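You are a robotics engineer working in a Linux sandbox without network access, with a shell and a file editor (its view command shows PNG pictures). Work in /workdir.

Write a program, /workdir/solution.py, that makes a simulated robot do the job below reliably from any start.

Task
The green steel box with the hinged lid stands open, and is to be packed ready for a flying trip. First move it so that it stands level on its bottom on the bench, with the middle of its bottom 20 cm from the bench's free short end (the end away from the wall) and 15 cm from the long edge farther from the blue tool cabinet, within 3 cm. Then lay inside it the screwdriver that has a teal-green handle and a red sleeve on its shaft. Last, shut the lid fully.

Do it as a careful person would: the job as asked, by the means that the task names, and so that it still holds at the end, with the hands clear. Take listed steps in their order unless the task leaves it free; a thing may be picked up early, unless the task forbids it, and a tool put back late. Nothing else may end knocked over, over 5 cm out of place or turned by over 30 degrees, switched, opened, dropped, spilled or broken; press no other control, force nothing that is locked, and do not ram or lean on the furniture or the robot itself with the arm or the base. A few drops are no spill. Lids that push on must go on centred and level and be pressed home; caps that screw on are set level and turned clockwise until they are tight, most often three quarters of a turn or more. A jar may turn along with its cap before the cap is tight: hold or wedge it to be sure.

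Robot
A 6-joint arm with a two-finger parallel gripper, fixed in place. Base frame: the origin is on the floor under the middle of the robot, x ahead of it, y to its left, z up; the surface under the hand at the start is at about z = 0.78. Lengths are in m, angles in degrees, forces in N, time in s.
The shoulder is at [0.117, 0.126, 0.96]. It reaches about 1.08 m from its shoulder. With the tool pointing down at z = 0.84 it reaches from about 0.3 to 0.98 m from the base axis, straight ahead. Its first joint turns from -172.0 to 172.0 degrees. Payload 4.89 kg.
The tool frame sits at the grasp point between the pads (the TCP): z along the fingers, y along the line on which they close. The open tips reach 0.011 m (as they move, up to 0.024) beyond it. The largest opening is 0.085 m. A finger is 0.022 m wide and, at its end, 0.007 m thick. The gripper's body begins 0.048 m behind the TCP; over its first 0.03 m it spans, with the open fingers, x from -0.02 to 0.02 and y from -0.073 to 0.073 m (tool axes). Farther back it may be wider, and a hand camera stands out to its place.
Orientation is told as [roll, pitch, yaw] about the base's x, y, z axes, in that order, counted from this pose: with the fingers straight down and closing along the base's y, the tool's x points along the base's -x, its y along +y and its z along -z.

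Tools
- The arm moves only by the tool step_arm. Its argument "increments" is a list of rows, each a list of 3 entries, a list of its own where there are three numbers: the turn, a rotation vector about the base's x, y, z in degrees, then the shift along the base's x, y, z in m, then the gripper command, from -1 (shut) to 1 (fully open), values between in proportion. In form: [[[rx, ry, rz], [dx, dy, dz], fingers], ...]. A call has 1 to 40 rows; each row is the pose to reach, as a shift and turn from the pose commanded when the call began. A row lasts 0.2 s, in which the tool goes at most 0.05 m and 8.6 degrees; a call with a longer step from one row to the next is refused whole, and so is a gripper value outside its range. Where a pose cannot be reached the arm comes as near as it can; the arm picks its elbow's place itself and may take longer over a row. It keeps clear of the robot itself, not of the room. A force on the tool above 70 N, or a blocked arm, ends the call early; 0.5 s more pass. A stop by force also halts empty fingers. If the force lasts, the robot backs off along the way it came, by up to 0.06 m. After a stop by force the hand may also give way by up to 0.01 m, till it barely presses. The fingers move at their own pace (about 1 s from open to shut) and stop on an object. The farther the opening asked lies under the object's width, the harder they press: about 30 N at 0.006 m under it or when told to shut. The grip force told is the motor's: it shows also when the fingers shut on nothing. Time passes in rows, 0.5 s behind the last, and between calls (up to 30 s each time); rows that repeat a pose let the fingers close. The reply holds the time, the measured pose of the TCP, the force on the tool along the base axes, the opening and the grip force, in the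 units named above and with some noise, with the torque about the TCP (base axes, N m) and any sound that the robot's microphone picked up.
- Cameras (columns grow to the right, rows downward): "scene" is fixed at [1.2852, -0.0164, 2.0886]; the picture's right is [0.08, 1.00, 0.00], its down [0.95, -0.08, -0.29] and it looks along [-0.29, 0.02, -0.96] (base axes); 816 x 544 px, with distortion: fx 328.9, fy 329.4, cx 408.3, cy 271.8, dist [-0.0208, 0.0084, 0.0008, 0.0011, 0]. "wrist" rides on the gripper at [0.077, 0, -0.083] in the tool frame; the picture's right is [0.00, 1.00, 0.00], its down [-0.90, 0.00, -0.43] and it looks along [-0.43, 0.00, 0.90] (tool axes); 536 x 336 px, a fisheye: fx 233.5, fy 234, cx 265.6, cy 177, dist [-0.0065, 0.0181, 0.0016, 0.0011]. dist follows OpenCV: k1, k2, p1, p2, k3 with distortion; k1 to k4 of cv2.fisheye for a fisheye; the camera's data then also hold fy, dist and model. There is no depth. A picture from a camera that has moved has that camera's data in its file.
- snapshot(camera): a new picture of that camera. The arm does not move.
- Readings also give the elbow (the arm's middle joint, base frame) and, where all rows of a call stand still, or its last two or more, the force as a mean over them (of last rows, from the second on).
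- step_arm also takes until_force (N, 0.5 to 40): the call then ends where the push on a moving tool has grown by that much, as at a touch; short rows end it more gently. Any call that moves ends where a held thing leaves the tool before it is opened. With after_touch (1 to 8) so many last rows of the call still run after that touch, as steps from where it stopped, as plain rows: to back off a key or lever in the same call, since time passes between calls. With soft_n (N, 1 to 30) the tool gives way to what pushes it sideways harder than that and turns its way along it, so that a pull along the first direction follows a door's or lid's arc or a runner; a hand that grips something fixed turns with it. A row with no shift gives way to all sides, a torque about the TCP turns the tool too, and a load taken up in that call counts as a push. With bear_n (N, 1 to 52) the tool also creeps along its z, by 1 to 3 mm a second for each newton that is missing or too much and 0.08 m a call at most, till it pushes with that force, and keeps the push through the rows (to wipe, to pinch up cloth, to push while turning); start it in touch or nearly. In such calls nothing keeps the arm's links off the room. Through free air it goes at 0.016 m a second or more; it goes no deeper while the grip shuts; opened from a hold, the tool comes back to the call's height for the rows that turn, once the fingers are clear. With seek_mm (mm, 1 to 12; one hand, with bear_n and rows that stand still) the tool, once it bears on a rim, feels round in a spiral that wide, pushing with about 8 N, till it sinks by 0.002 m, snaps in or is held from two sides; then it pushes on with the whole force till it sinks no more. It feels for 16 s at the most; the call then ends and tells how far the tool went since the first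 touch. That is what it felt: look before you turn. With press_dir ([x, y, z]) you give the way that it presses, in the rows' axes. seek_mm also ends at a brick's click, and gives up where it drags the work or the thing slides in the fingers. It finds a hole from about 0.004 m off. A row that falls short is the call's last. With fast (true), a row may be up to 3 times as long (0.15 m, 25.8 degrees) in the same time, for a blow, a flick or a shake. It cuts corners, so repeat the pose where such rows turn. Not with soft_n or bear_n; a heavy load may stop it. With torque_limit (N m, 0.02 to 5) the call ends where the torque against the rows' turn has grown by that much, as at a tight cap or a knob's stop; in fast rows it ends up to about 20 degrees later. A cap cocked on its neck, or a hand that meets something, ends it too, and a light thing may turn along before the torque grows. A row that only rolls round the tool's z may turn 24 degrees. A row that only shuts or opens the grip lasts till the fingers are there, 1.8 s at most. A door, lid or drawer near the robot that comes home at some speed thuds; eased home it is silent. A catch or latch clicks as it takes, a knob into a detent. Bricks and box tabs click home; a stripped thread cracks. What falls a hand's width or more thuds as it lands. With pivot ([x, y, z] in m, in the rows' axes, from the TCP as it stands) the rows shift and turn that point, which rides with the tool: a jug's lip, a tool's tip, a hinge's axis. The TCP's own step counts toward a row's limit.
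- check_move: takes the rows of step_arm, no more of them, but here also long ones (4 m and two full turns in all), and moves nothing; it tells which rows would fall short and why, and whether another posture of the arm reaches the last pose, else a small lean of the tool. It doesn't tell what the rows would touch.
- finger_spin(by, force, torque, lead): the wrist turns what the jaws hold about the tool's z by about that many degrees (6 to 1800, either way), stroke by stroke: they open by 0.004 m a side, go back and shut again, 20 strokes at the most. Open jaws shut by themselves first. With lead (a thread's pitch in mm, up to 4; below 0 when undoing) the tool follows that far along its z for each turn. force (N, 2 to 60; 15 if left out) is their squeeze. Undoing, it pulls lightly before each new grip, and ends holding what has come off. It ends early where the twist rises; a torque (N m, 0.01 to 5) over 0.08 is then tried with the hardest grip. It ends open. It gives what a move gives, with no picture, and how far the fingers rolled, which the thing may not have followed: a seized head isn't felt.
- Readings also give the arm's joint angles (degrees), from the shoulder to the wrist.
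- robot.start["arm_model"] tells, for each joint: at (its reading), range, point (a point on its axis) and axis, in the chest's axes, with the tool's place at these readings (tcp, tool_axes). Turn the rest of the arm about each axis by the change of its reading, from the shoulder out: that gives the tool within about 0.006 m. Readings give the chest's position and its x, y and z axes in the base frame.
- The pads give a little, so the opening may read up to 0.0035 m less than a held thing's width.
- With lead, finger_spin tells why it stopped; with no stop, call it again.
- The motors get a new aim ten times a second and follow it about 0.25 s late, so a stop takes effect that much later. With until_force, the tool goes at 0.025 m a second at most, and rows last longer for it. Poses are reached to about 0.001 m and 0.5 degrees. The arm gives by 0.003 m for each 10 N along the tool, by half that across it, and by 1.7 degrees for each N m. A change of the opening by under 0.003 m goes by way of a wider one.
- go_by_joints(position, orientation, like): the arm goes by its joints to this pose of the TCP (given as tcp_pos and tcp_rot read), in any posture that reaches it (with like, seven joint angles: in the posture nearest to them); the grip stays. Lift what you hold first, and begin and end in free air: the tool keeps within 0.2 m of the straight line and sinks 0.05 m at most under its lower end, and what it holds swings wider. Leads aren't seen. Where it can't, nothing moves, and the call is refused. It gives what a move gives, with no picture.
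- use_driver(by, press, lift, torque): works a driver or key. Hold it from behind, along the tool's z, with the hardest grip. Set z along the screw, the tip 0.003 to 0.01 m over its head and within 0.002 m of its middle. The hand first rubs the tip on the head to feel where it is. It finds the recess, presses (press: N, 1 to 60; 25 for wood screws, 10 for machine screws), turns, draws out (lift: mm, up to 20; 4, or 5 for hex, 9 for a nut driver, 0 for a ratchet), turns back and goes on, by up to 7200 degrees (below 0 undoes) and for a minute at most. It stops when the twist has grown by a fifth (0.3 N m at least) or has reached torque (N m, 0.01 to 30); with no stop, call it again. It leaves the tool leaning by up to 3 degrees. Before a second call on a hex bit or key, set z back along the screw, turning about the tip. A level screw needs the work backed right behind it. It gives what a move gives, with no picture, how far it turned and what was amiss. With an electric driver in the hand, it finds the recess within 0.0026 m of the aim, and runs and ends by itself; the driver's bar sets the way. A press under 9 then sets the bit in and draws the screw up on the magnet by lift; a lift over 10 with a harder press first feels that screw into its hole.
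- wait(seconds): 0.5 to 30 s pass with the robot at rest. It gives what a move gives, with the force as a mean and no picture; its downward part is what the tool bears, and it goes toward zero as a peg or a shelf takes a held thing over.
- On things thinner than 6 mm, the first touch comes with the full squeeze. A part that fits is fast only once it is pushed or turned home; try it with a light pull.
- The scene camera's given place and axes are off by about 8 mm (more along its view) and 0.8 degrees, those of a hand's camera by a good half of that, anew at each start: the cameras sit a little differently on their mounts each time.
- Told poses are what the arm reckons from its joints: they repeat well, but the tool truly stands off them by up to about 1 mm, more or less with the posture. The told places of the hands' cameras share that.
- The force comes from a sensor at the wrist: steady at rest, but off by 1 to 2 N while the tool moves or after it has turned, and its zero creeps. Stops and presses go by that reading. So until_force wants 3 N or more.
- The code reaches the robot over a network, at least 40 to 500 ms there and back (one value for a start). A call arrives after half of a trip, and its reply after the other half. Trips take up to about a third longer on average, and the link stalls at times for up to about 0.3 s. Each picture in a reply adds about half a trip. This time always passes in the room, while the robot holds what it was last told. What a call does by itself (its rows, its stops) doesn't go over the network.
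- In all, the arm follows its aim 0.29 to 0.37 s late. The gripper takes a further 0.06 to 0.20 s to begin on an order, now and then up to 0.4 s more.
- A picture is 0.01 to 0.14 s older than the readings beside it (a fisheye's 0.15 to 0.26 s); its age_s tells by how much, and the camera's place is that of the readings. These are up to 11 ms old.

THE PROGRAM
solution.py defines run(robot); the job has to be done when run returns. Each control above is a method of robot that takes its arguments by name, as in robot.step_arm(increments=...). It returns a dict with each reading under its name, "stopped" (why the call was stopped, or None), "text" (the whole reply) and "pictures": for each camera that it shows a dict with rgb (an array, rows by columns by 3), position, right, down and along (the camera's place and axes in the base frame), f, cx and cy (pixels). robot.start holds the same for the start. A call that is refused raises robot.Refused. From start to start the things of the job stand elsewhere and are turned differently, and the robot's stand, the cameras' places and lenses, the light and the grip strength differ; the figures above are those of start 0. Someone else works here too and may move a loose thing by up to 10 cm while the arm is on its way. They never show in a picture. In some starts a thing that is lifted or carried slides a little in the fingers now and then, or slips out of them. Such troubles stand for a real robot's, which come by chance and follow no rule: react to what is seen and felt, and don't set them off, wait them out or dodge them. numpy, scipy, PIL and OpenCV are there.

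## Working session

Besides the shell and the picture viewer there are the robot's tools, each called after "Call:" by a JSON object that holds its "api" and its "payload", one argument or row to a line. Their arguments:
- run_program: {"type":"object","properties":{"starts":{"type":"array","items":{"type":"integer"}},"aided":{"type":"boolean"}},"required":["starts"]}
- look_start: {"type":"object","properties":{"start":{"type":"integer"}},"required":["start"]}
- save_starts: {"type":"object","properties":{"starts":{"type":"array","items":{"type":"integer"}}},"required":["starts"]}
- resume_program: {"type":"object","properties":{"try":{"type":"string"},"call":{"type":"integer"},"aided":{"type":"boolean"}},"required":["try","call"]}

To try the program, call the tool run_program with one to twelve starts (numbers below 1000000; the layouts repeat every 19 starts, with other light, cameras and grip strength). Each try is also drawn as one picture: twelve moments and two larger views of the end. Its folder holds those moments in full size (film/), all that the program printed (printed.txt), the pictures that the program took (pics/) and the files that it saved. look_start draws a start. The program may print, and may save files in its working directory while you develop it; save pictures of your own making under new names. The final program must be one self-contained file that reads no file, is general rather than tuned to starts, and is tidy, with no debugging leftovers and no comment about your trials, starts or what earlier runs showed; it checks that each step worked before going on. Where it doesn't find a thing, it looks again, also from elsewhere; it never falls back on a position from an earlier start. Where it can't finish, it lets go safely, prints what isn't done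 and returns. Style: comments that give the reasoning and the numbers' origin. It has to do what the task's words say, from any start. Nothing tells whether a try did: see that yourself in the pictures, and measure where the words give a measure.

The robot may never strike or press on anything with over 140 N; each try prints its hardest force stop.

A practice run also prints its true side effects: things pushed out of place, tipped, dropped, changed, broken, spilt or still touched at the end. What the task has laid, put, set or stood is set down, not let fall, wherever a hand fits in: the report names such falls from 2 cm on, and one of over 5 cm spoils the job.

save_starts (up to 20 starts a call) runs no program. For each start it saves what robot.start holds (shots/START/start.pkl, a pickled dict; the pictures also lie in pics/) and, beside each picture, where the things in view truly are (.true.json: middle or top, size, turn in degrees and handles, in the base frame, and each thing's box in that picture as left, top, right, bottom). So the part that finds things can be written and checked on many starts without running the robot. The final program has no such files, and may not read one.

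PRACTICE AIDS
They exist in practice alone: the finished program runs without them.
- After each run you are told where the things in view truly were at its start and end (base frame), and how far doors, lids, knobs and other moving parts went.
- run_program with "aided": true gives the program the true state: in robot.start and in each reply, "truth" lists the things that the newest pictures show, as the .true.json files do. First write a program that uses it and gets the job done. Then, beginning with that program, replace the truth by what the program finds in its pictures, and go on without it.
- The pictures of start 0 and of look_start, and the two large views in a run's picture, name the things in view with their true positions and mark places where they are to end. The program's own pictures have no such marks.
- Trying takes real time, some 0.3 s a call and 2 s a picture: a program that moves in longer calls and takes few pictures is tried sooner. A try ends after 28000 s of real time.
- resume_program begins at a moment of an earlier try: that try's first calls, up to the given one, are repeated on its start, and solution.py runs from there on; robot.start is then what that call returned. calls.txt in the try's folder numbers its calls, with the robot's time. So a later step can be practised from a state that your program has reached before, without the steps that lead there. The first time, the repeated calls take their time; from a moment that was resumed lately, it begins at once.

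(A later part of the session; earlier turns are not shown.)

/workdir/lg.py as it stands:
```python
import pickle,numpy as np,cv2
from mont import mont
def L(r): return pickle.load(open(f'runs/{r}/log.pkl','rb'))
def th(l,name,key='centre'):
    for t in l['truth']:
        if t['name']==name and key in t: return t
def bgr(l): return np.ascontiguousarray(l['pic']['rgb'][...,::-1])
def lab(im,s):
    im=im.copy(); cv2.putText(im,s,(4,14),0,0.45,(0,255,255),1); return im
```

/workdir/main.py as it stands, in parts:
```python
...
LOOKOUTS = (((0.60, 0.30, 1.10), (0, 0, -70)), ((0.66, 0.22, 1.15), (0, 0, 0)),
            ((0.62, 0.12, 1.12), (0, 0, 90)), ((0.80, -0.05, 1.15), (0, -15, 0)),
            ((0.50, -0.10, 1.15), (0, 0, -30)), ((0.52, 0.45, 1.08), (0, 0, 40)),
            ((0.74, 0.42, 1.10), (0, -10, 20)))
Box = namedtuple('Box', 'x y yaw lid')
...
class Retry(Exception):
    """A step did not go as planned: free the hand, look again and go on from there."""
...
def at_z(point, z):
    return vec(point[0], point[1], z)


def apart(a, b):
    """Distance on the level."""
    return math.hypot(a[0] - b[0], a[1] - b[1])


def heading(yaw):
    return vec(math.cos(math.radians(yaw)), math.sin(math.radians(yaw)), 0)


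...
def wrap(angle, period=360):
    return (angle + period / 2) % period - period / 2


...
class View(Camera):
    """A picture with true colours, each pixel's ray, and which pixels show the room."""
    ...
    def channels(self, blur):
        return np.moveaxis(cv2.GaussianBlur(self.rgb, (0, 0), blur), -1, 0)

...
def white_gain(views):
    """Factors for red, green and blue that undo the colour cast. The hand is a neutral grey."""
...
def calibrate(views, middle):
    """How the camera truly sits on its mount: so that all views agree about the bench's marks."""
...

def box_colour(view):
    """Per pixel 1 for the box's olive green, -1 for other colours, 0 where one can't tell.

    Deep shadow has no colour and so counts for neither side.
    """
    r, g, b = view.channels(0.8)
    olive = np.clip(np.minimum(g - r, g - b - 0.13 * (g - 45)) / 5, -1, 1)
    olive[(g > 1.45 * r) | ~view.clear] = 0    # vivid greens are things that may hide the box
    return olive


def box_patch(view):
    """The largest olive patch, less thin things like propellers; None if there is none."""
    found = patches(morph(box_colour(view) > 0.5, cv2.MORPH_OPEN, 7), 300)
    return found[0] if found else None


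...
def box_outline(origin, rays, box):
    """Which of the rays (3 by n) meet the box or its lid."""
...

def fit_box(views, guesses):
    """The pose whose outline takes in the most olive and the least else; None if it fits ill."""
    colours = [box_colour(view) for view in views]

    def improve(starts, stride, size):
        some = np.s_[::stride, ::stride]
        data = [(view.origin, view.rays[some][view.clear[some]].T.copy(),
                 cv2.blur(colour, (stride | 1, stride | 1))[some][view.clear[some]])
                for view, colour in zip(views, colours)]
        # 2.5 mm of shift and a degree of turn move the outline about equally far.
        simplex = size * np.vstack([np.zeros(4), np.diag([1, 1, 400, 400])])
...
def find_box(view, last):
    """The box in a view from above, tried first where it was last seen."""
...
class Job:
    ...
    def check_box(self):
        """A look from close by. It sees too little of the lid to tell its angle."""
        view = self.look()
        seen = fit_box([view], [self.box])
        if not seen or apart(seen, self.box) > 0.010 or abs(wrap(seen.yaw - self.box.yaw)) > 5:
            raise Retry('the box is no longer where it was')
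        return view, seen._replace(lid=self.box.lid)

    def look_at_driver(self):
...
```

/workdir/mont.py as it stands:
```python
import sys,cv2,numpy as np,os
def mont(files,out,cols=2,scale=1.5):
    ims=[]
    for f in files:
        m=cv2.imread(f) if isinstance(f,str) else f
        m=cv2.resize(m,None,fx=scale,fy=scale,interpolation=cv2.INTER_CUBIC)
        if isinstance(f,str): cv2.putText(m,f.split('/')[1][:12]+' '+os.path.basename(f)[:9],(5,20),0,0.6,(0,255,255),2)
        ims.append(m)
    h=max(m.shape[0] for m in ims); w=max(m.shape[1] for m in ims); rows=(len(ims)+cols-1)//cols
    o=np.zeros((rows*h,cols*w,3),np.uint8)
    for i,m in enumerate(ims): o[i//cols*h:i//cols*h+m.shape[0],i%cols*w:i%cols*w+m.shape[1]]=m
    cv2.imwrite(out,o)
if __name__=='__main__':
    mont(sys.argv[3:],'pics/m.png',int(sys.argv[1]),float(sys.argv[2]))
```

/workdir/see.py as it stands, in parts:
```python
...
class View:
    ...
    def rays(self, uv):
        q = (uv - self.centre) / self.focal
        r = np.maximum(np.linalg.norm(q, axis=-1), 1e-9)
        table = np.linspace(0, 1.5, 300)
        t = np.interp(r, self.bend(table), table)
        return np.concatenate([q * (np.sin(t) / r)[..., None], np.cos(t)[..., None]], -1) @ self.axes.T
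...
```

View /workdir/pics/m.png

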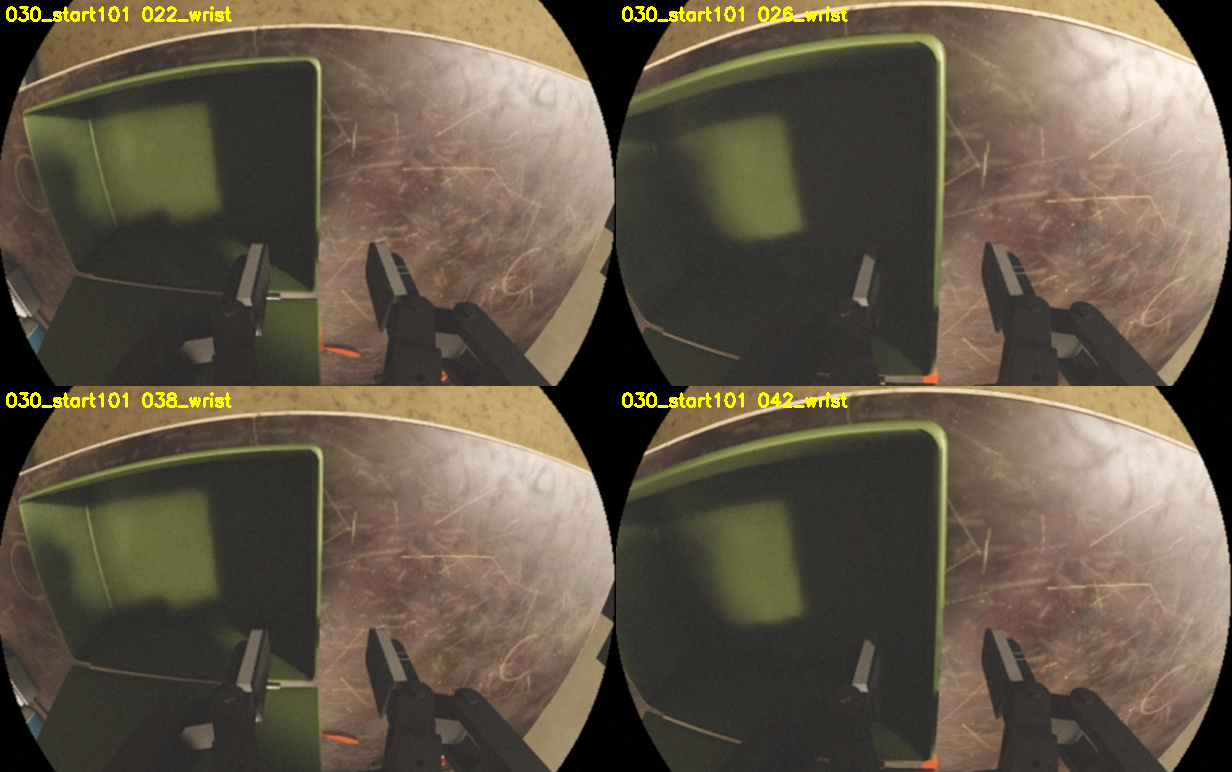

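```bash
cd /workdir && cat > replay.py <<'E'
import glob,json,cv2,numpy as np,main as M
from scipy.spatial.transform import Rotation as R
def load(p,opening):
    j=json.load(open(p[:-3]+'json'))
    pic={k:(np.array(v) if isinstance(v,list) else v) for k,v in j.items()}
    pic['rgb']=cv2.imread(p)[...,::-1].copy()
    C=np.array([pic['right'],pic['down'],pic['along']]).T
    T=np.array([[0,1,0],[-.9041,0,-.4273],[-.4273,0,.9041]]).T
    A=R.from_matrix(C@T.T).as_matrix()
    rd=dict(tcp_pos=pic['position']-A@[0.077,0,-0.083],tcp_rot=R.from_matrix(A@np.diag([-1.,1,-1])).as_euler('xyz',degrees=True),opening=opening)
    return pic,rd
def setup(r):
    ps=sorted(glob.glob(f'runs/{r}/pics/*_wrist.png'))
    vs=[M.View(*load(p,.085),np.zeros(6),np.ones(3)) for p in ps[1:4]]
    mid=M.at_z(np.mean([p for p,_ in M.LOOKOUTS[:3]],0),M.BENCH_Z)
    return ps,M.calibrate(vs,mid),M.white_gain(vs)
def stats(v,box):
    c=M.box_colour(v); ins=M.box_outline(v.origin,v.rays.reshape(-1,3).T,box).reshape(c.shape)&v.clear
    p=M.box_patch(v)
    return ins.sum(),round(float((c[ins]<-.8).mean()),3),None if p is None else round((p&~ins).sum()/ins.sum(),3),c,ins
if __name__=='__main__':
    ps,mount,gain=setup('030_start1012'); print(gain)
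    box=M.find_box(M.View(*load(ps[4],.085),mount,gain),None); print(np.round(box,4))
    ims=[]
    for i in (5,6):
        v=M.View(*load(ps[i],.047),mount,gain)
        s=M.fit_box([v],[box]); print(ps[i],s and np.round(s,4),stats(v,s or box)[:3])
        *_,c,ins=stats(v,s or box)
        im=cv2.cvtColor(np.uint8(127+127*c),cv2.COLOR_GRAY2BGR); cv2.drawContours(im,cv2.findContours(np.uint8(ins),1,1)[0],-1,(0,0,255),1); ims.append(im)
        if s: box=s._replace(lid=box.lid)
    cv2.imwrite('pics/m.png',np.hstack(ims))
E
python3 replay.py
```

```text
[0.9319409  1.         1.08249873]
[ 9.054000e-01 -1.009000e-01 -7.770000e-02  1.046598e+02]
runs/030_start1012/pics/022_wrist.png [ 9.044000e-01 -1.019000e-01 -3.090000e-02  1.062598e+02] (np.int64(49320), 0.004, np.float64(0.0))
runs/030_start1012/pics/026_wrist.png [ 0.9693 -0.1032 -0.7258 88.3305] (np.int64(37262), 0.005, np.float64(0.0))
```

View /workdir/pics/m.png

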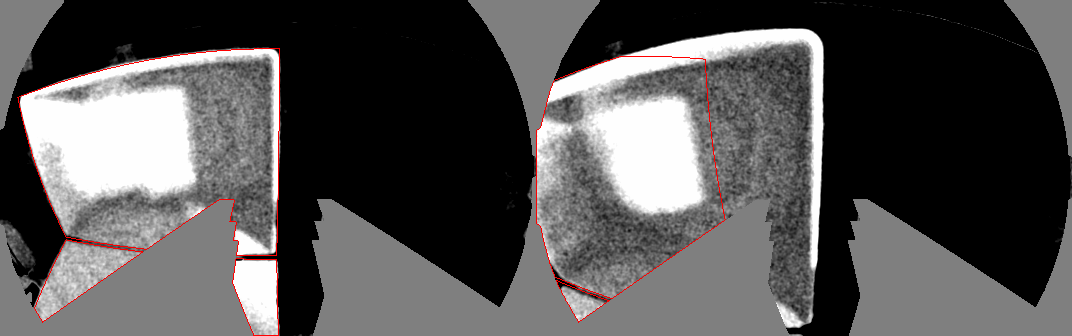

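```bash
cd /workdir && nproc && ls runs/*/log.pkl | wc -l && ls -d runs/02[2-8]* | tr '\n' ' ' && python3 - <<'E'
from lg import *
L_=L('028_start111')
for l in L_: print(l['tag'], l['box'] and np.round(l['box'],3), [ (t['name'],{k:t[k] for k in t if k in('centre','yaw','yaw_deg','turn','turn_deg','angle')}) for t in l['truth'] if t['name']=='steel battery box'][:1])
print([t for t in L_[3]['truth'] if 'box' in t['name']])
E
```

```text
2
59
runs/022_start100 runs/022_start101 runs/022_start102 runs/022_start103 runs/022_start104 runs/022_start105 runs/022_start106 runs/022_start107 runs/022_start108 runs/022_start109 runs/022_start110 runs/022_start111 runs/028_start111 runs/028_start238 runs/028_start242 runs/028_start245 runs/028_start256 runs/028_start263 runs/028_start273 runs/028_start279 survey/lookouts None [('steel battery box', {'centre': [1.051, -0.064, 0.817], 'yaw': 0.0})]
survey/lookouts None [('steel battery box', {'centre': [1.051, -0.064, 0.817], 'yaw': 0.0})]
survey/lookouts None [('steel battery box', {'centre': [1.051, -0.064, 0.817], 'yaw': 0.0})]
next_step/look_at_box None [('steel battery box', {'centre': [1.051, -0.064, 0.817], 'yaw': 0.0})]
pull_box/check_box [ 1.05200e+00 -6.30000e-02  9.45000e-01  1.05391e+02] [('steel battery box', {'centre': [1.051, -0.064, 0.817], 'yaw': 0.0})]
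next_step/look_at_box [ 1.05200e+00 -6.30000e-02  9.45000e-01  1.05391e+02] [('steel battery box', {'centre': [0.93, -0.058, 0.817], 'yaw': -8.0})]
move_box/check_box [ 9.2900e-01 -5.9000e-02 -7.8380e+00  1.0567e+02] [('steel battery box', {'centre': [0.93, -0.058, 0.817], 'yaw': -8.0})]
move_box/check_box [ 9.2900e-01 -5.8000e-02 -7.6690e+00  1.0567e+02] [('steel battery box', {'centre': [0.93, -0.058, 0.817], 'yaw': -8.0})]
next_step/look_at_box [6.5700e-01 1.0000e-03 1.8000e+02 1.0567e+02] [('steel battery box', {'centre': [0.657, 0.008, 0.817], 'yaw': -180.0})]
next_step/pack_driver [ 6.56000e-01  8.00000e-03 -1.79607e+02  1.05160e+02] [('steel battery box', {'centre': [0.657, 0.008, 0.817], 'yaw': -180.0})]
pick_driver/look_at_driver [ 6.56000e-01  8.00000e-03 -1.79607e+02  1.05160e+02] [('steel battery box', {'centre': [0.657, 0.008, 0.817], 'yaw': -180.0})]
pick_driver/grip_driver [ 6.56000e-01  8.00000e-03 -1.79607e+02  1.05160e+02] [('steel battery box', {'centre': [0.657, 0.008, 0.817], 'yaw': -180.0})]
pick_driver/grip_driver [ 6.56000e-01  8.00000e-03 -1.79607e+02  1.05160e+02] [('steel battery box', {'centre': [0.657, 0.008, 0.817], 'yaw': -180.0})]
pick_driver/look_at_driver [ 6.56000e-01  8.00000e-03 -1.79607e+02  1.05160e+02] [('steel battery box', {'centre': [0.657, 0.008, 0.817], 'yaw': -180.0})]
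pick_driver/grip_driver [ 6.56000e-01  8.00000e-03 -1.79607e+02  1.05160e+02] [('steel battery box', {'centre': [0.657, 0.008, 0.817], 'yaw': -180.0})]
pick_driver/grip_driver [ 6.56000e-01  8.00000e-03 -1.79607e+02  1.05160e+02] [('steel battery box', {'centre': [0.657, 0.008, 0.817], 'yaw': -180.0})]
next_step/look_at_box [ 6.56000e-01  8.00000e-03 -1.79607e+02  1.05160e+02] [('steel battery box', {'centre': [0.657, 0.008, 0.817], 'yaw': -180.0})]
next_step/pack_driver [ 6.55000e-01  7.00000e-03 -1.79353e+02  1.04888e+02] [('steel battery box', {'centre': [0.657, 0.008, 0.817], 'yaw': -180.0})]
pick_driver/look_at_driver [ 6.55000e-01  7.00000e-03 -1.79353e+02  1.04888e+02] [('steel battery box', {'centre': [0.657, 0.008, 0.817], 'yaw': -180.0})]
pick_driver/grip_driver [ 6.55000e-01  7.00000e-03 -1.79353e+02  1.04888e+02] [('steel battery box', {'centre': [0.657, 0.008, 0.817], 'yaw': -180.0})]
pick_driver/grip_driver [ 6.55000e-01  7.00000e-03 -1.79353e+02  1.04888e+02] [('steel battery box', {'centre': [0.657, 0.008, 0.817], 'yaw': -180.0})]
pick_driver/look_at_driver [ 6.55000e-01  7.00000e-03 -1.79353e+02  1.04888e+02] [('steel battery box', {'centre': [0.657, 0.008, 0.817], 'yaw': -180.0})]
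pick_driver/grip_driver [ 6.55000e-01  7.00000e-03 -1.79353e+02  1.04888e+02] [('steel battery box', {'centre': [0.657, 0.008, 0.817], 'yaw': -180.0})]
pick_driver/grip_driver [ 6.55000e-01  7.00000e-03 -1.79353e+02  1.04888e+02] [('steel battery box', {'centre': [0.657, 0.008, 0.817], 'yaw': -180.0})]
pack_driver/check_box [ 6.55000e-01  7.00000e-03 -1.79353e+02  1.04888e+02] [('steel battery box', {'centre': [0.657, 0.008, 0.817], 'yaw': -180.0})]
next_step/look_at_box [ 6.57000e-01  4.00000e-03 -1.79925e+02  1.04888e+02] [('steel battery box', {'centre': [0.657, 0.008, 0.817], 'yaw': -180.0})]
swing_lid/check_box [ 6.55000e-01  9.00000e-03 -1.79808e+02  1.05604e+02] [('steel battery box', {'centre': [0.657, 0.008, 0.817], 'yaw': -180.0})]
swing_lid/check_box [ 6.55000e-01  9.00000e-03 -1.79473e+02  1.05806e+02] [('steel battery box', {'centre': [0.657, 0.008, 0.817], 'yaw': -180.0})]
swing_lid/check_box [ 6.55000e-01  9.00000e-03 -1.79460e+02  1.05469e+02] [('steel battery box', {'centre': [0.657, 0.008, 0.817], 'yaw': -180.0})]
next_step/look_at_box [ 6.5500e-01  9.0000e-03 -1.7946e+02  0.0000e+00] [('steel battery box', {'centre': [0.657, 0.01, 0.817], 'yaw': -179.0})]
[{'name': 'steel battery box', 'centre': [1.051, -0.064, 0.817], 'size': [0.21, 0.14, 0.075], 'yaw': 0.0, 'tilt': 0, 'foot_top_z': [0.78, 0.855]}, {'name': 'steel battery box', 'top': [1.051, -0.064, 0.783], 'size': [0.196, 0.126], 'yaw': 0.0}, {'name': 'battery box lid', 'centre': [1.051, 0.029, 0.927], 'handles': [[1.051, 0.067, 0.961]], 'moves': 'turns', 'axis': [-1.0, 0.0, 0.0], 'pivot': [1.051, 0.008, 0.856], 'now': 105.0, 'shut_open': [0.0, 105.0]}]
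```

```bash
cd /workdir && cat > t14.py <<'E'
import sys,glob,pickle,os
os.environ['OMP_NUM_THREADS']=os.environ['OPENBLAS_NUM_THREADS']='1'
import numpy as np,cv2,main as M
from multiprocessing import Pool
cv2.setNumThreads(1)
def mk(kind):
    def f(view):
        r,g,b=view.channels(0.8)
        e=np.minimum(g-r,g-b-0.13*(g-45))
        if kind==0: o=np.clip(e/5,-1,1)
        if kind==1: o=np.sign(e)*np.clip((abs(e)-2)/3,0,1)
        if kind==2: o=np.clip(e/5,0,1)+np.clip((e+2.5)/2.5,-1,0)
        if kind==3: o=np.clip(e/5,-1,1)**3
        o[(g>1.45*r)|~view.clear]=0
        return o
    return f
GAINS=[(1,1,1),(1.03,1,1.0),(0.97,1,0.97),(1,1,1.03)]
def one(run):
    out=[]
    for n,l in enumerate(pickle.load(open(run,'rb'))):
        if not l['box'] or not ('check_box' in l['tag'] or 'look_at_box' in l['tag']): continue
        t=[t for t in l['truth'] if t['name']=='steel battery box' and 'centre' in t]
        if not t or M.apart(t[0]['centre'],l['box'])>0.008 or abs(M.wrap(t[0]['yaw']-l['box'][2]))>3: continue
        t=t[0]
        for gi,g in enumerate(GAINS):
            v=M.View(l['pic'],l['read'],l['mount'],l['gain']*g)
            for k in range(4):
                M.box_colour=mk(k)
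                s=M.fit_box([v],[M.Box(*l['box'])])
                out.append((run,n,l['tag'],gi,k,np.inf if s is None else M.apart(s,t['centre']),np.inf if s is None else abs(M.wrap(s.yaw-t['yaw'])),
                            s is None or M.apart(s,l['box'])>0.010 or abs(M.wrap(s.yaw-l['box'][2]))>5, s and s.lid))
    return out
if __name__=='__main__':
    runs=sorted(glob.glob('runs/022_*/log.pkl')+glob.glob('runs/028_*/log.pkl'))
    with Pool(2) as p: res=sum(p.map(one,runs,1),[])
    pickle.dump(res,open('t14.pkl','wb'))
    for gi,g in enumerate(GAINS):
        for k in range(4):
            r=[x for x in res if x[3]==gi and x[4]==k]; e=np.array([x[5] for x in r])*1000
            print(g,k,len(r),'alarms',sum(x[7] for x in r),'median %.1f p95 %.1f'%(np.median(e),np.percentile(e[np.isfinite(e)],95)),sorted(set(x[2] for x in r if x[7])))
E
time python3 t14.py
```

```text
(1, 1, 1) 0 190 alarms 0 median 1.9 p95 6.3 []
(1, 1, 1) 1 190 alarms 7 median 2.1 p95 9.2 ['pack_driver/check_box', 'swing_lid/check_box']
(1, 1, 1) 2 190 alarms 0 median 2.0 p95 5.0 []
(1, 1, 1) 3 190 alarms 1 median 2.1 p95 7.9 ['pack_driver/check_box']
(1.03, 1, 1.0) 0 190 alarms 31 median 2.2 p95 33.0 ['pack_driver/check_box', 'swing_lid/check_box']
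(1.03, 1, 1.0) 1 190 alarms 34 median 2.2 p95 26.2 ['pack_driver/check_box', 'swing_lid/check_box']
(1.03, 1, 1.0) 2 190 alarms 2 median 2.0 p95 8.5 ['pack_driver/check_box', 'swing_lid/check_box']
(1.03, 1, 1.0) 3 190 alarms 32 median 2.2 p95 28.6 ['pack_driver/check_box', 'swing_lid/check_box']
(0.97, 1, 0.97) 0 190 alarms 1 median 2.0 p95 4.4 ['swing_lid/check_box']
(0.97, 1, 0.97) 1 190 alarms 0 median 2.2 p95 4.2 []
(0.97, 1, 0.97) 2 190 alarms 6 median 1.9 p95 5.0 ['pack_driver/check_box', 'swing_lid/check_box']
(0.97, 1, 0.97) 3 190 alarms 0 median 2.1 p95 4.5 []
(1, 1, 1.03) 0 190 alarms 6 median 2.0 p95 8.7 ['move_box/check_box', 'pack_driver/check_box']
(1, 1, 1.03) 1 190 alarms 10 median 2.0 p95 10.7 ['pack_driver/check_box', 'swing_lid/check_box']
(1, 1, 1.03) 2 190 alarms 1 median 2.1 p95 5.8 ['pack_driver/check_box']
(1, 1, 1.03) 3 190 alarms 6 median 2.1 p95 10.0 ['pack_driver/check_box', 'swing_lid/check_box']
real	1m47.513s
user	3m21.693s
sys	0m8.494s
```

```bash
cd /workdir && python3 - <<'E'
s=open('t14.py').read()
a=s.index("        if kind==0"); b=s.index("        o[(g>1.45")
s=s[:a]+"""        if kind==0: o=np.clip(e/5,0,1)+np.clip((e+1.5)/3.5,-1,0)
        if kind==1: o=np.clip(e/5,0,1)+np.clip((e+2)/3,-1,0)
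        if kind==2: o=np.clip((e-1)/4,0,1)+np.clip((e+2.5)/2.5,-1,0)
        if kind==3: o=np.clip((e-1)/3,0,1)+np.clip((e+3)/3,-1,0)
"""+s[b:]
s=s.replace("(1,1,1.03)]","(1,1,1.03),(1.03,1,1.03)]")
open('t15.py','w').write(s)
E
time python3 t15.py
```

```text
(1, 1, 1) 0 190 alarms 0 median 2.0 p95 5.4 []
(1, 1, 1) 1 190 alarms 0 median 1.9 p95 5.2 []
(1, 1, 1) 2 190 alarms 0 median 2.1 p95 6.2 []
(1, 1, 1) 3 190 alarms 0 median 2.2 p95 5.5 []
(1.03, 1, 1.0) 0 190 alarms 2 median 2.2 p95 9.0 ['pack_driver/check_box', 'swing_lid/check_box']
(1.03, 1, 1.0) 1 190 alarms 4 median 2.1 p95 9.5 ['pack_driver/check_box', 'swing_lid/check_box']
(1.03, 1, 1.0) 2 190 alarms 15 median 2.2 p95 12.9 ['pack_driver/check_box', 'swing_lid/check_box']
(1.03, 1, 1.0) 3 190 alarms 14 median 2.3 p95 11.6 ['pack_driver/check_box', 'swing_lid/check_box']
(0.97, 1, 0.97) 0 190 alarms 4 median 1.9 p95 4.3 ['swing_lid/check_box']
(0.97, 1, 0.97) 1 190 alarms 4 median 1.9 p95 4.7 ['swing_lid/check_box']
(0.97, 1, 0.97) 2 190 alarms 0 median 1.9 p95 4.2 []
(0.97, 1, 0.97) 3 190 alarms 2 median 1.9 p95 4.4 ['swing_lid/check_box']
(1, 1, 1.03) 0 190 alarms 2 median 2.1 p95 6.7 ['pack_driver/check_box']
(1, 1, 1.03) 1 190 alarms 2 median 1.9 p95 6.4 ['pack_driver/check_box']
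(1, 1, 1.03) 2 190 alarms 2 median 2.1 p95 7.7 ['pack_driver/check_box']
(1, 1, 1.03) 3 190 alarms 2 median 2.1 p95 6.5 ['pack_driver/check_box']
(1.03, 1, 1.03) 0 190 alarms 9 median 2.2 p95 10.7 ['pack_driver/check_box', 'swing_lid/check_box']
(1.03, 1, 1.03) 1 190 alarms 6 median 2.2 p95 9.4 ['pack_driver/check_box', 'swing_lid/check_box']
(1.03, 1, 1.03) 2 190 alarms 19 median 2.3 p95 14.9 ['pack_driver/check_box', 'swing_lid/check_box']
(1.03, 1, 1.03) 3 190 alarms 12 median 2.2 p95 11.2 ['pack_driver/check_box', 'swing_lid/check_box']
real	2m7.972s
user	4m2.543s
sys	0m9.023s
```

```bash
cd /workdir && python3 - <<'E'
s=open('main.py').read()
a='''    Deep shadow has no colour and so counts for neither side.
    """
    r, g, b = view.channels(0.8)
    olive = np.clip(np.minimum(g - r, g - b - 0.13 * (g - 45)) / 5, -1, 1)
'''
b='''    Deep shadow has no colour and so counts for neither side. A remnant of the colour cast may
    tint it by 2 grey levels, which must not speak against the box's dark inside.
    """
    r, g, b = view.channels(0.8)
    greenness = np.minimum(g - r, g - b - 0.13 * (g - 45))
    olive = np.float32(np.interp(greenness, [-5, -2, 0, 5], [-1, 0, 0, 1]))
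'''
assert s.count(a)==1
open('main.py','w').write(s.replace(a,b))
E
python3 replay.py
cat > t16.py <<'E'
import glob,pickle,os
os.environ['OMP_NUM_THREADS']=os.environ['OPENBLAS_NUM_THREADS']='1'
import numpy as np,cv2,main as M
from multiprocessing import Pool
cv2.setNumThreads(1)
def one(run):
    out=[]; rng=np.random.default_rng(len(run))
    for n,l in enumerate(pickle.load(open(run,'rb'))):
        t=[t for t in l['truth'] if t['name']=='steel battery box' and 'centre' in t]
        lid=[t for t in l['truth'] if t['name']=='battery box lid']
        if not t: continue
        t=t[0]; v=M.View(l['pic'],l['read'],l['mount'],l['gain'])
        if 'look_at_box' in l['tag']:
            s=M.find_box(v,None)
            out.append(('scratch',run,n,np.inf if s is None else M.apart(s,t['centre']),np.inf if s is None else abs(M.wrap(s.yaw-t['yaw'])),s and lid and s.lid-lid[0]['now']))
        if 'check_box' in l['tag']:
            a=rng.uniform(0,360); d=rng.uniform(.025,.1)*M.heading(a)
            old=M.Box(t['centre'][0]+d[0],t['centre'][1]+d[1],t['yaw'],105)
            s=M.fit_box([v],[old])
            out.append(('moved',run,n,s is None or M.apart(s,old)>0.010 or abs(M.wrap(s.yaw-old.yaw))>5))
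    return out
if __name__=='__main__':
    runs=sorted(sum((glob.glob(f'runs/{r}_*/log.pkl') for r in('013','016','022','028')),[]))
    with Pool(2) as p: res=sum(p.map(one,runs,1),[])
    r=[x for x in res if x[0]=='scratch']; e=np.array([x[3] for x in r])*1000
    print(len(r),'median',np.median(e),'max',e.max(),[x for x in r if x[3]>0.009 or x[4]>3 or abs(x[5] or 0)>8])
    r=[x for x in res if x[0]=='moved']; print(len(r),'noticed',sum(x[3] for x in r),[x for x in r if not x[3]])
E
time python3 t16.py
```

```text
[0.9319409  1.         1.08249873]
[ 9.056000e-01 -1.014000e-01 -2.170000e-02  1.048713e+02]
runs/030_start1012/pics/022_wrist.png [ 9.043000e-01 -1.022000e-01 -2.344000e-01  1.064697e+02] (np.int64(49432), 0.004, np.float64(0.0))
runs/030_start1012/pics/026_wrist.png [ 9.049000e-01 -1.022000e-01 -5.493000e-01  1.040696e+02] (np.int64(63097), 0.005, np.float64(0.0))
183 median 1.331315580746273 max 10.302779312954662 [('scratch', 'runs/022_start104/log.pkl', 24, 0.0005826056642798461, np.float64(0.990144285288352), np.float64(8.391849099485215)), ('scratch', 'runs/022_start109/log.pkl', 17, 0.010302779312954662, np.float64(0.8632595831374488), np.float64(5.6580526712936035)), ('scratch', 'runs/022_start109/log.pkl', 21, 0.0016211186085076813, np.float64(0.3624368089806467), np.float64(10.371273741544382)), ('scratch', 'runs/028_start273/log.pkl', 19, 0.0017478299533443804, np.float64(0.08190365784412279), np.float64(10.59217904832408))]
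206 noticed 206 []
real	0m32.302s
user	0m58.371s
sys	0m4.466s
```

```bash
cd /workdir && sed 's/main as M/main_v5 as M/' t16.py > t17.py && python3 t17.py; python3 - <<'E'
from lg import *
import main as M, main_v5 as O
for r,n in (('022_start104',24),('022_start109',17),('022_start109',21),('028_start273',19)):
    l=L(r)[n]
    for m in (O,M):
        v=m.View(l['pic'],l['read'],l['mount'],l['gain'])
        print(r,n,m.__name__,'scratch',np.round(m.find_box(v,None),3).tolist(),'tracked',np.round(m.find_box(v,m.Box(*l['box'])),3).tolist(),th(l,'steel battery box')['centre'][:2],th(l,'battery box lid')['now'])
E
```

```text
183 median 1.2482864016162023 max 4.003809494058118 []
206 noticed 206 []
022_start104 24 main_v5 scratch [0.61, -0.099, -178.331, 4.21] tracked [0.609, -0.099, -178.001, 7.979] [0.609, -0.1] -0.0
022_start104 24 main scratch [0.609, -0.099, -178.01, 8.392] tracked [0.609, -0.099, -177.936, 8.268] [0.609, -0.1] -0.0
022_start109 17 main_v5 scratch [0.609, 0.0, -179.829, 105.9] tracked [0.609, -0.0, -179.81, 105.51] [0.607, -0.001] 105.0
022_start109 17 main scratch [0.609, 0.009, -179.863, 110.658] tracked [0.608, 0.001, -179.601, 105.703] [0.607, -0.001] 105.0
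022_start109 21 main_v5 scratch [0.61, 0.002, -178.649, 5.642] tracked [0.609, 0.003, -178.705, 3.159] [0.609, 0.001] -0.0
022_start109 21 main scratch [0.61, 0.002, -178.362, 10.371] tracked [0.61, 0.002, -178.487, 4.929] [0.609, 0.001] -0.0
028_start273 19 main_v5 scratch [0.658, -0.037, -179.115, 6.272] tracked [0.658, -0.037, -179.188, 6.201] [0.658, -0.038] -0.0
028_start273 19 main scratch [0.657, -0.036, -178.918, 10.592] tracked [0.658, -0.037, -179.263, 7.529] [0.658, -0.038] -0.0
```

```bash
cd /workdir && cp main_v5.py main.py && python3 - <<'E'
s=open('main.py').read()
def rep(a,b):
    global s
    assert s.count(a)==1,a
    s=s.replace(a,b)
rep('''def box_colour(view):''','''def box_colour(view, leeway=0):''')
rep('''    Deep shadow has no colour and so counts for neither side.
    """
    r, g, b = view.channels(0.8)
    olive = np.clip(np.minimum(g - r, g - b - 0.13 * (g - 45)) / 5, -1, 1)
''','''    Deep shadow has no colour and so counts for neither side; nor does a tint away from green of
    up to leeway grey levels.
    """
    r, g, b = view.channels(0.8)
    greenness = np.minimum(g - r, g - b - 0.13 * (g - 45))
    olive = np.float32(np.interp(greenness, [-5, -leeway, 0, 5], [-1, 0, 0, 1]))
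''')
rep("def fit_box(views, guesses):","def fit_box(views, guesses, leeway=0):")
rep("colours = [box_colour(view) for view in views]","colours = [box_colour(view, leeway) for view in views]")
rep('''        seen = fit_box([view], [self.box])
        if not seen or apart(seen, self.box) > 0.010 or abs(wrap(seen.yaw - self.box.yaw)) > 5:
            raise Retry('the box is no longer where it was')
        return view, seen._replace(lid=self.box.lid)
''','''        # The dark inside fills the picture here, and what is left of the colour cast may tint it
        # by a grey level or two. So a fit that strays is tried again with leeway for that.
        for leeway in (0, 2.5):
            seen = fit_box([view], [self.box], leeway)
            if seen and apart(seen, self.box) < 0.010 and abs(wrap(seen.yaw - self.box.yaw)) < 5:
                return view, seen._replace(lid=self.box.lid)
        raise Retry('the box is no longer where it was')
''')
open('main.py','w').write(s)
E
cat > t18.py <<'E'
import glob,pickle,os
os.environ['OMP_NUM_THREADS']=os.environ['OPENBLAS_NUM_THREADS']='1'
import numpy as np,cv2,main as M,main_v5 as O
from multiprocessing import Pool
cv2.setNumThreads(1)
GAINS=[(1,1,1),(1.03,1,1.0),(0.97,1,0.97),(1,1,1.03)]
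def alarm(m,v,box):
    j=m.Job.__new__(m.Job); j.box=m.Box(*box); j.look=lambda:v
    try: j.check_box(); return False
    except m.Retry: return True
def one(run):
    out=[]; rng=np.random.default_rng(len(run))
    for n,l in enumerate(pickle.load(open(run,'rb'))):
        t=[t for t in l['truth'] if t['name']=='steel battery box' and 'centre' in t]
        if not t or 'check_box' not in l['tag']: continue
        t=t[0]
        if M.apart(t['centre'],l['box'])>0.008 or abs(M.wrap(t['yaw']-l['box'][2]))>3: continue
        vs=[M.View(l['pic'],l['read'],l['mount'],l['gain']*g) for g in GAINS]
        d=rng.uniform(.02,.1)*M.heading(rng.uniform(0,360))
        out.append([alarm(m,v,l['box']) for m in (O,M) for v in vs]+[alarm(M,vs[0],(t['centre'][0]+d[0],t['centre'][1]+d[1],t['yaw'],105))])
    return out
if __name__=='__main__':
    runs=sorted(sum((glob.glob(f'runs/{r}_*/log.pkl') for r in('013','016','022','028')),[]))
    with Pool(2) as p: res=np.array(sum(p.map(one,runs,1),[]))
    s=res.sum(0); print(len(res),'false alarms old',s[:4],'new',s[4:8],'true moves noticed',s[8])
    import replay as R
    ps,mount,gain=R.setup('030_start1012'); v=M.View(*R.load(ps[6],.047),mount,gain)
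    print('1012',[alarm(m,v,(0.9044,-0.1019,-0.03,104.66)) for m in (O,M)], np.abs(M.box_colour(v)-O.box_colour(v)).max())
E
time python3 t18.py; awk 'length>100' main.py
```

```text
201 false alarms old [ 0 44  1  6] new [0 4 1 1] true moves noticed 201
1012 [True, False] 0.0
real	1m18.005s
user	2m27.317s
sys	0m3.927s
```

```bash
cd /workdir && cp main.py main_v6.py && cp main.py solution.py && grep -nE "open\(|truth|pickle|import (os|sys)|start [0-9]" solution.py; python3 -c "import solution"
```

```text
(no output)
```

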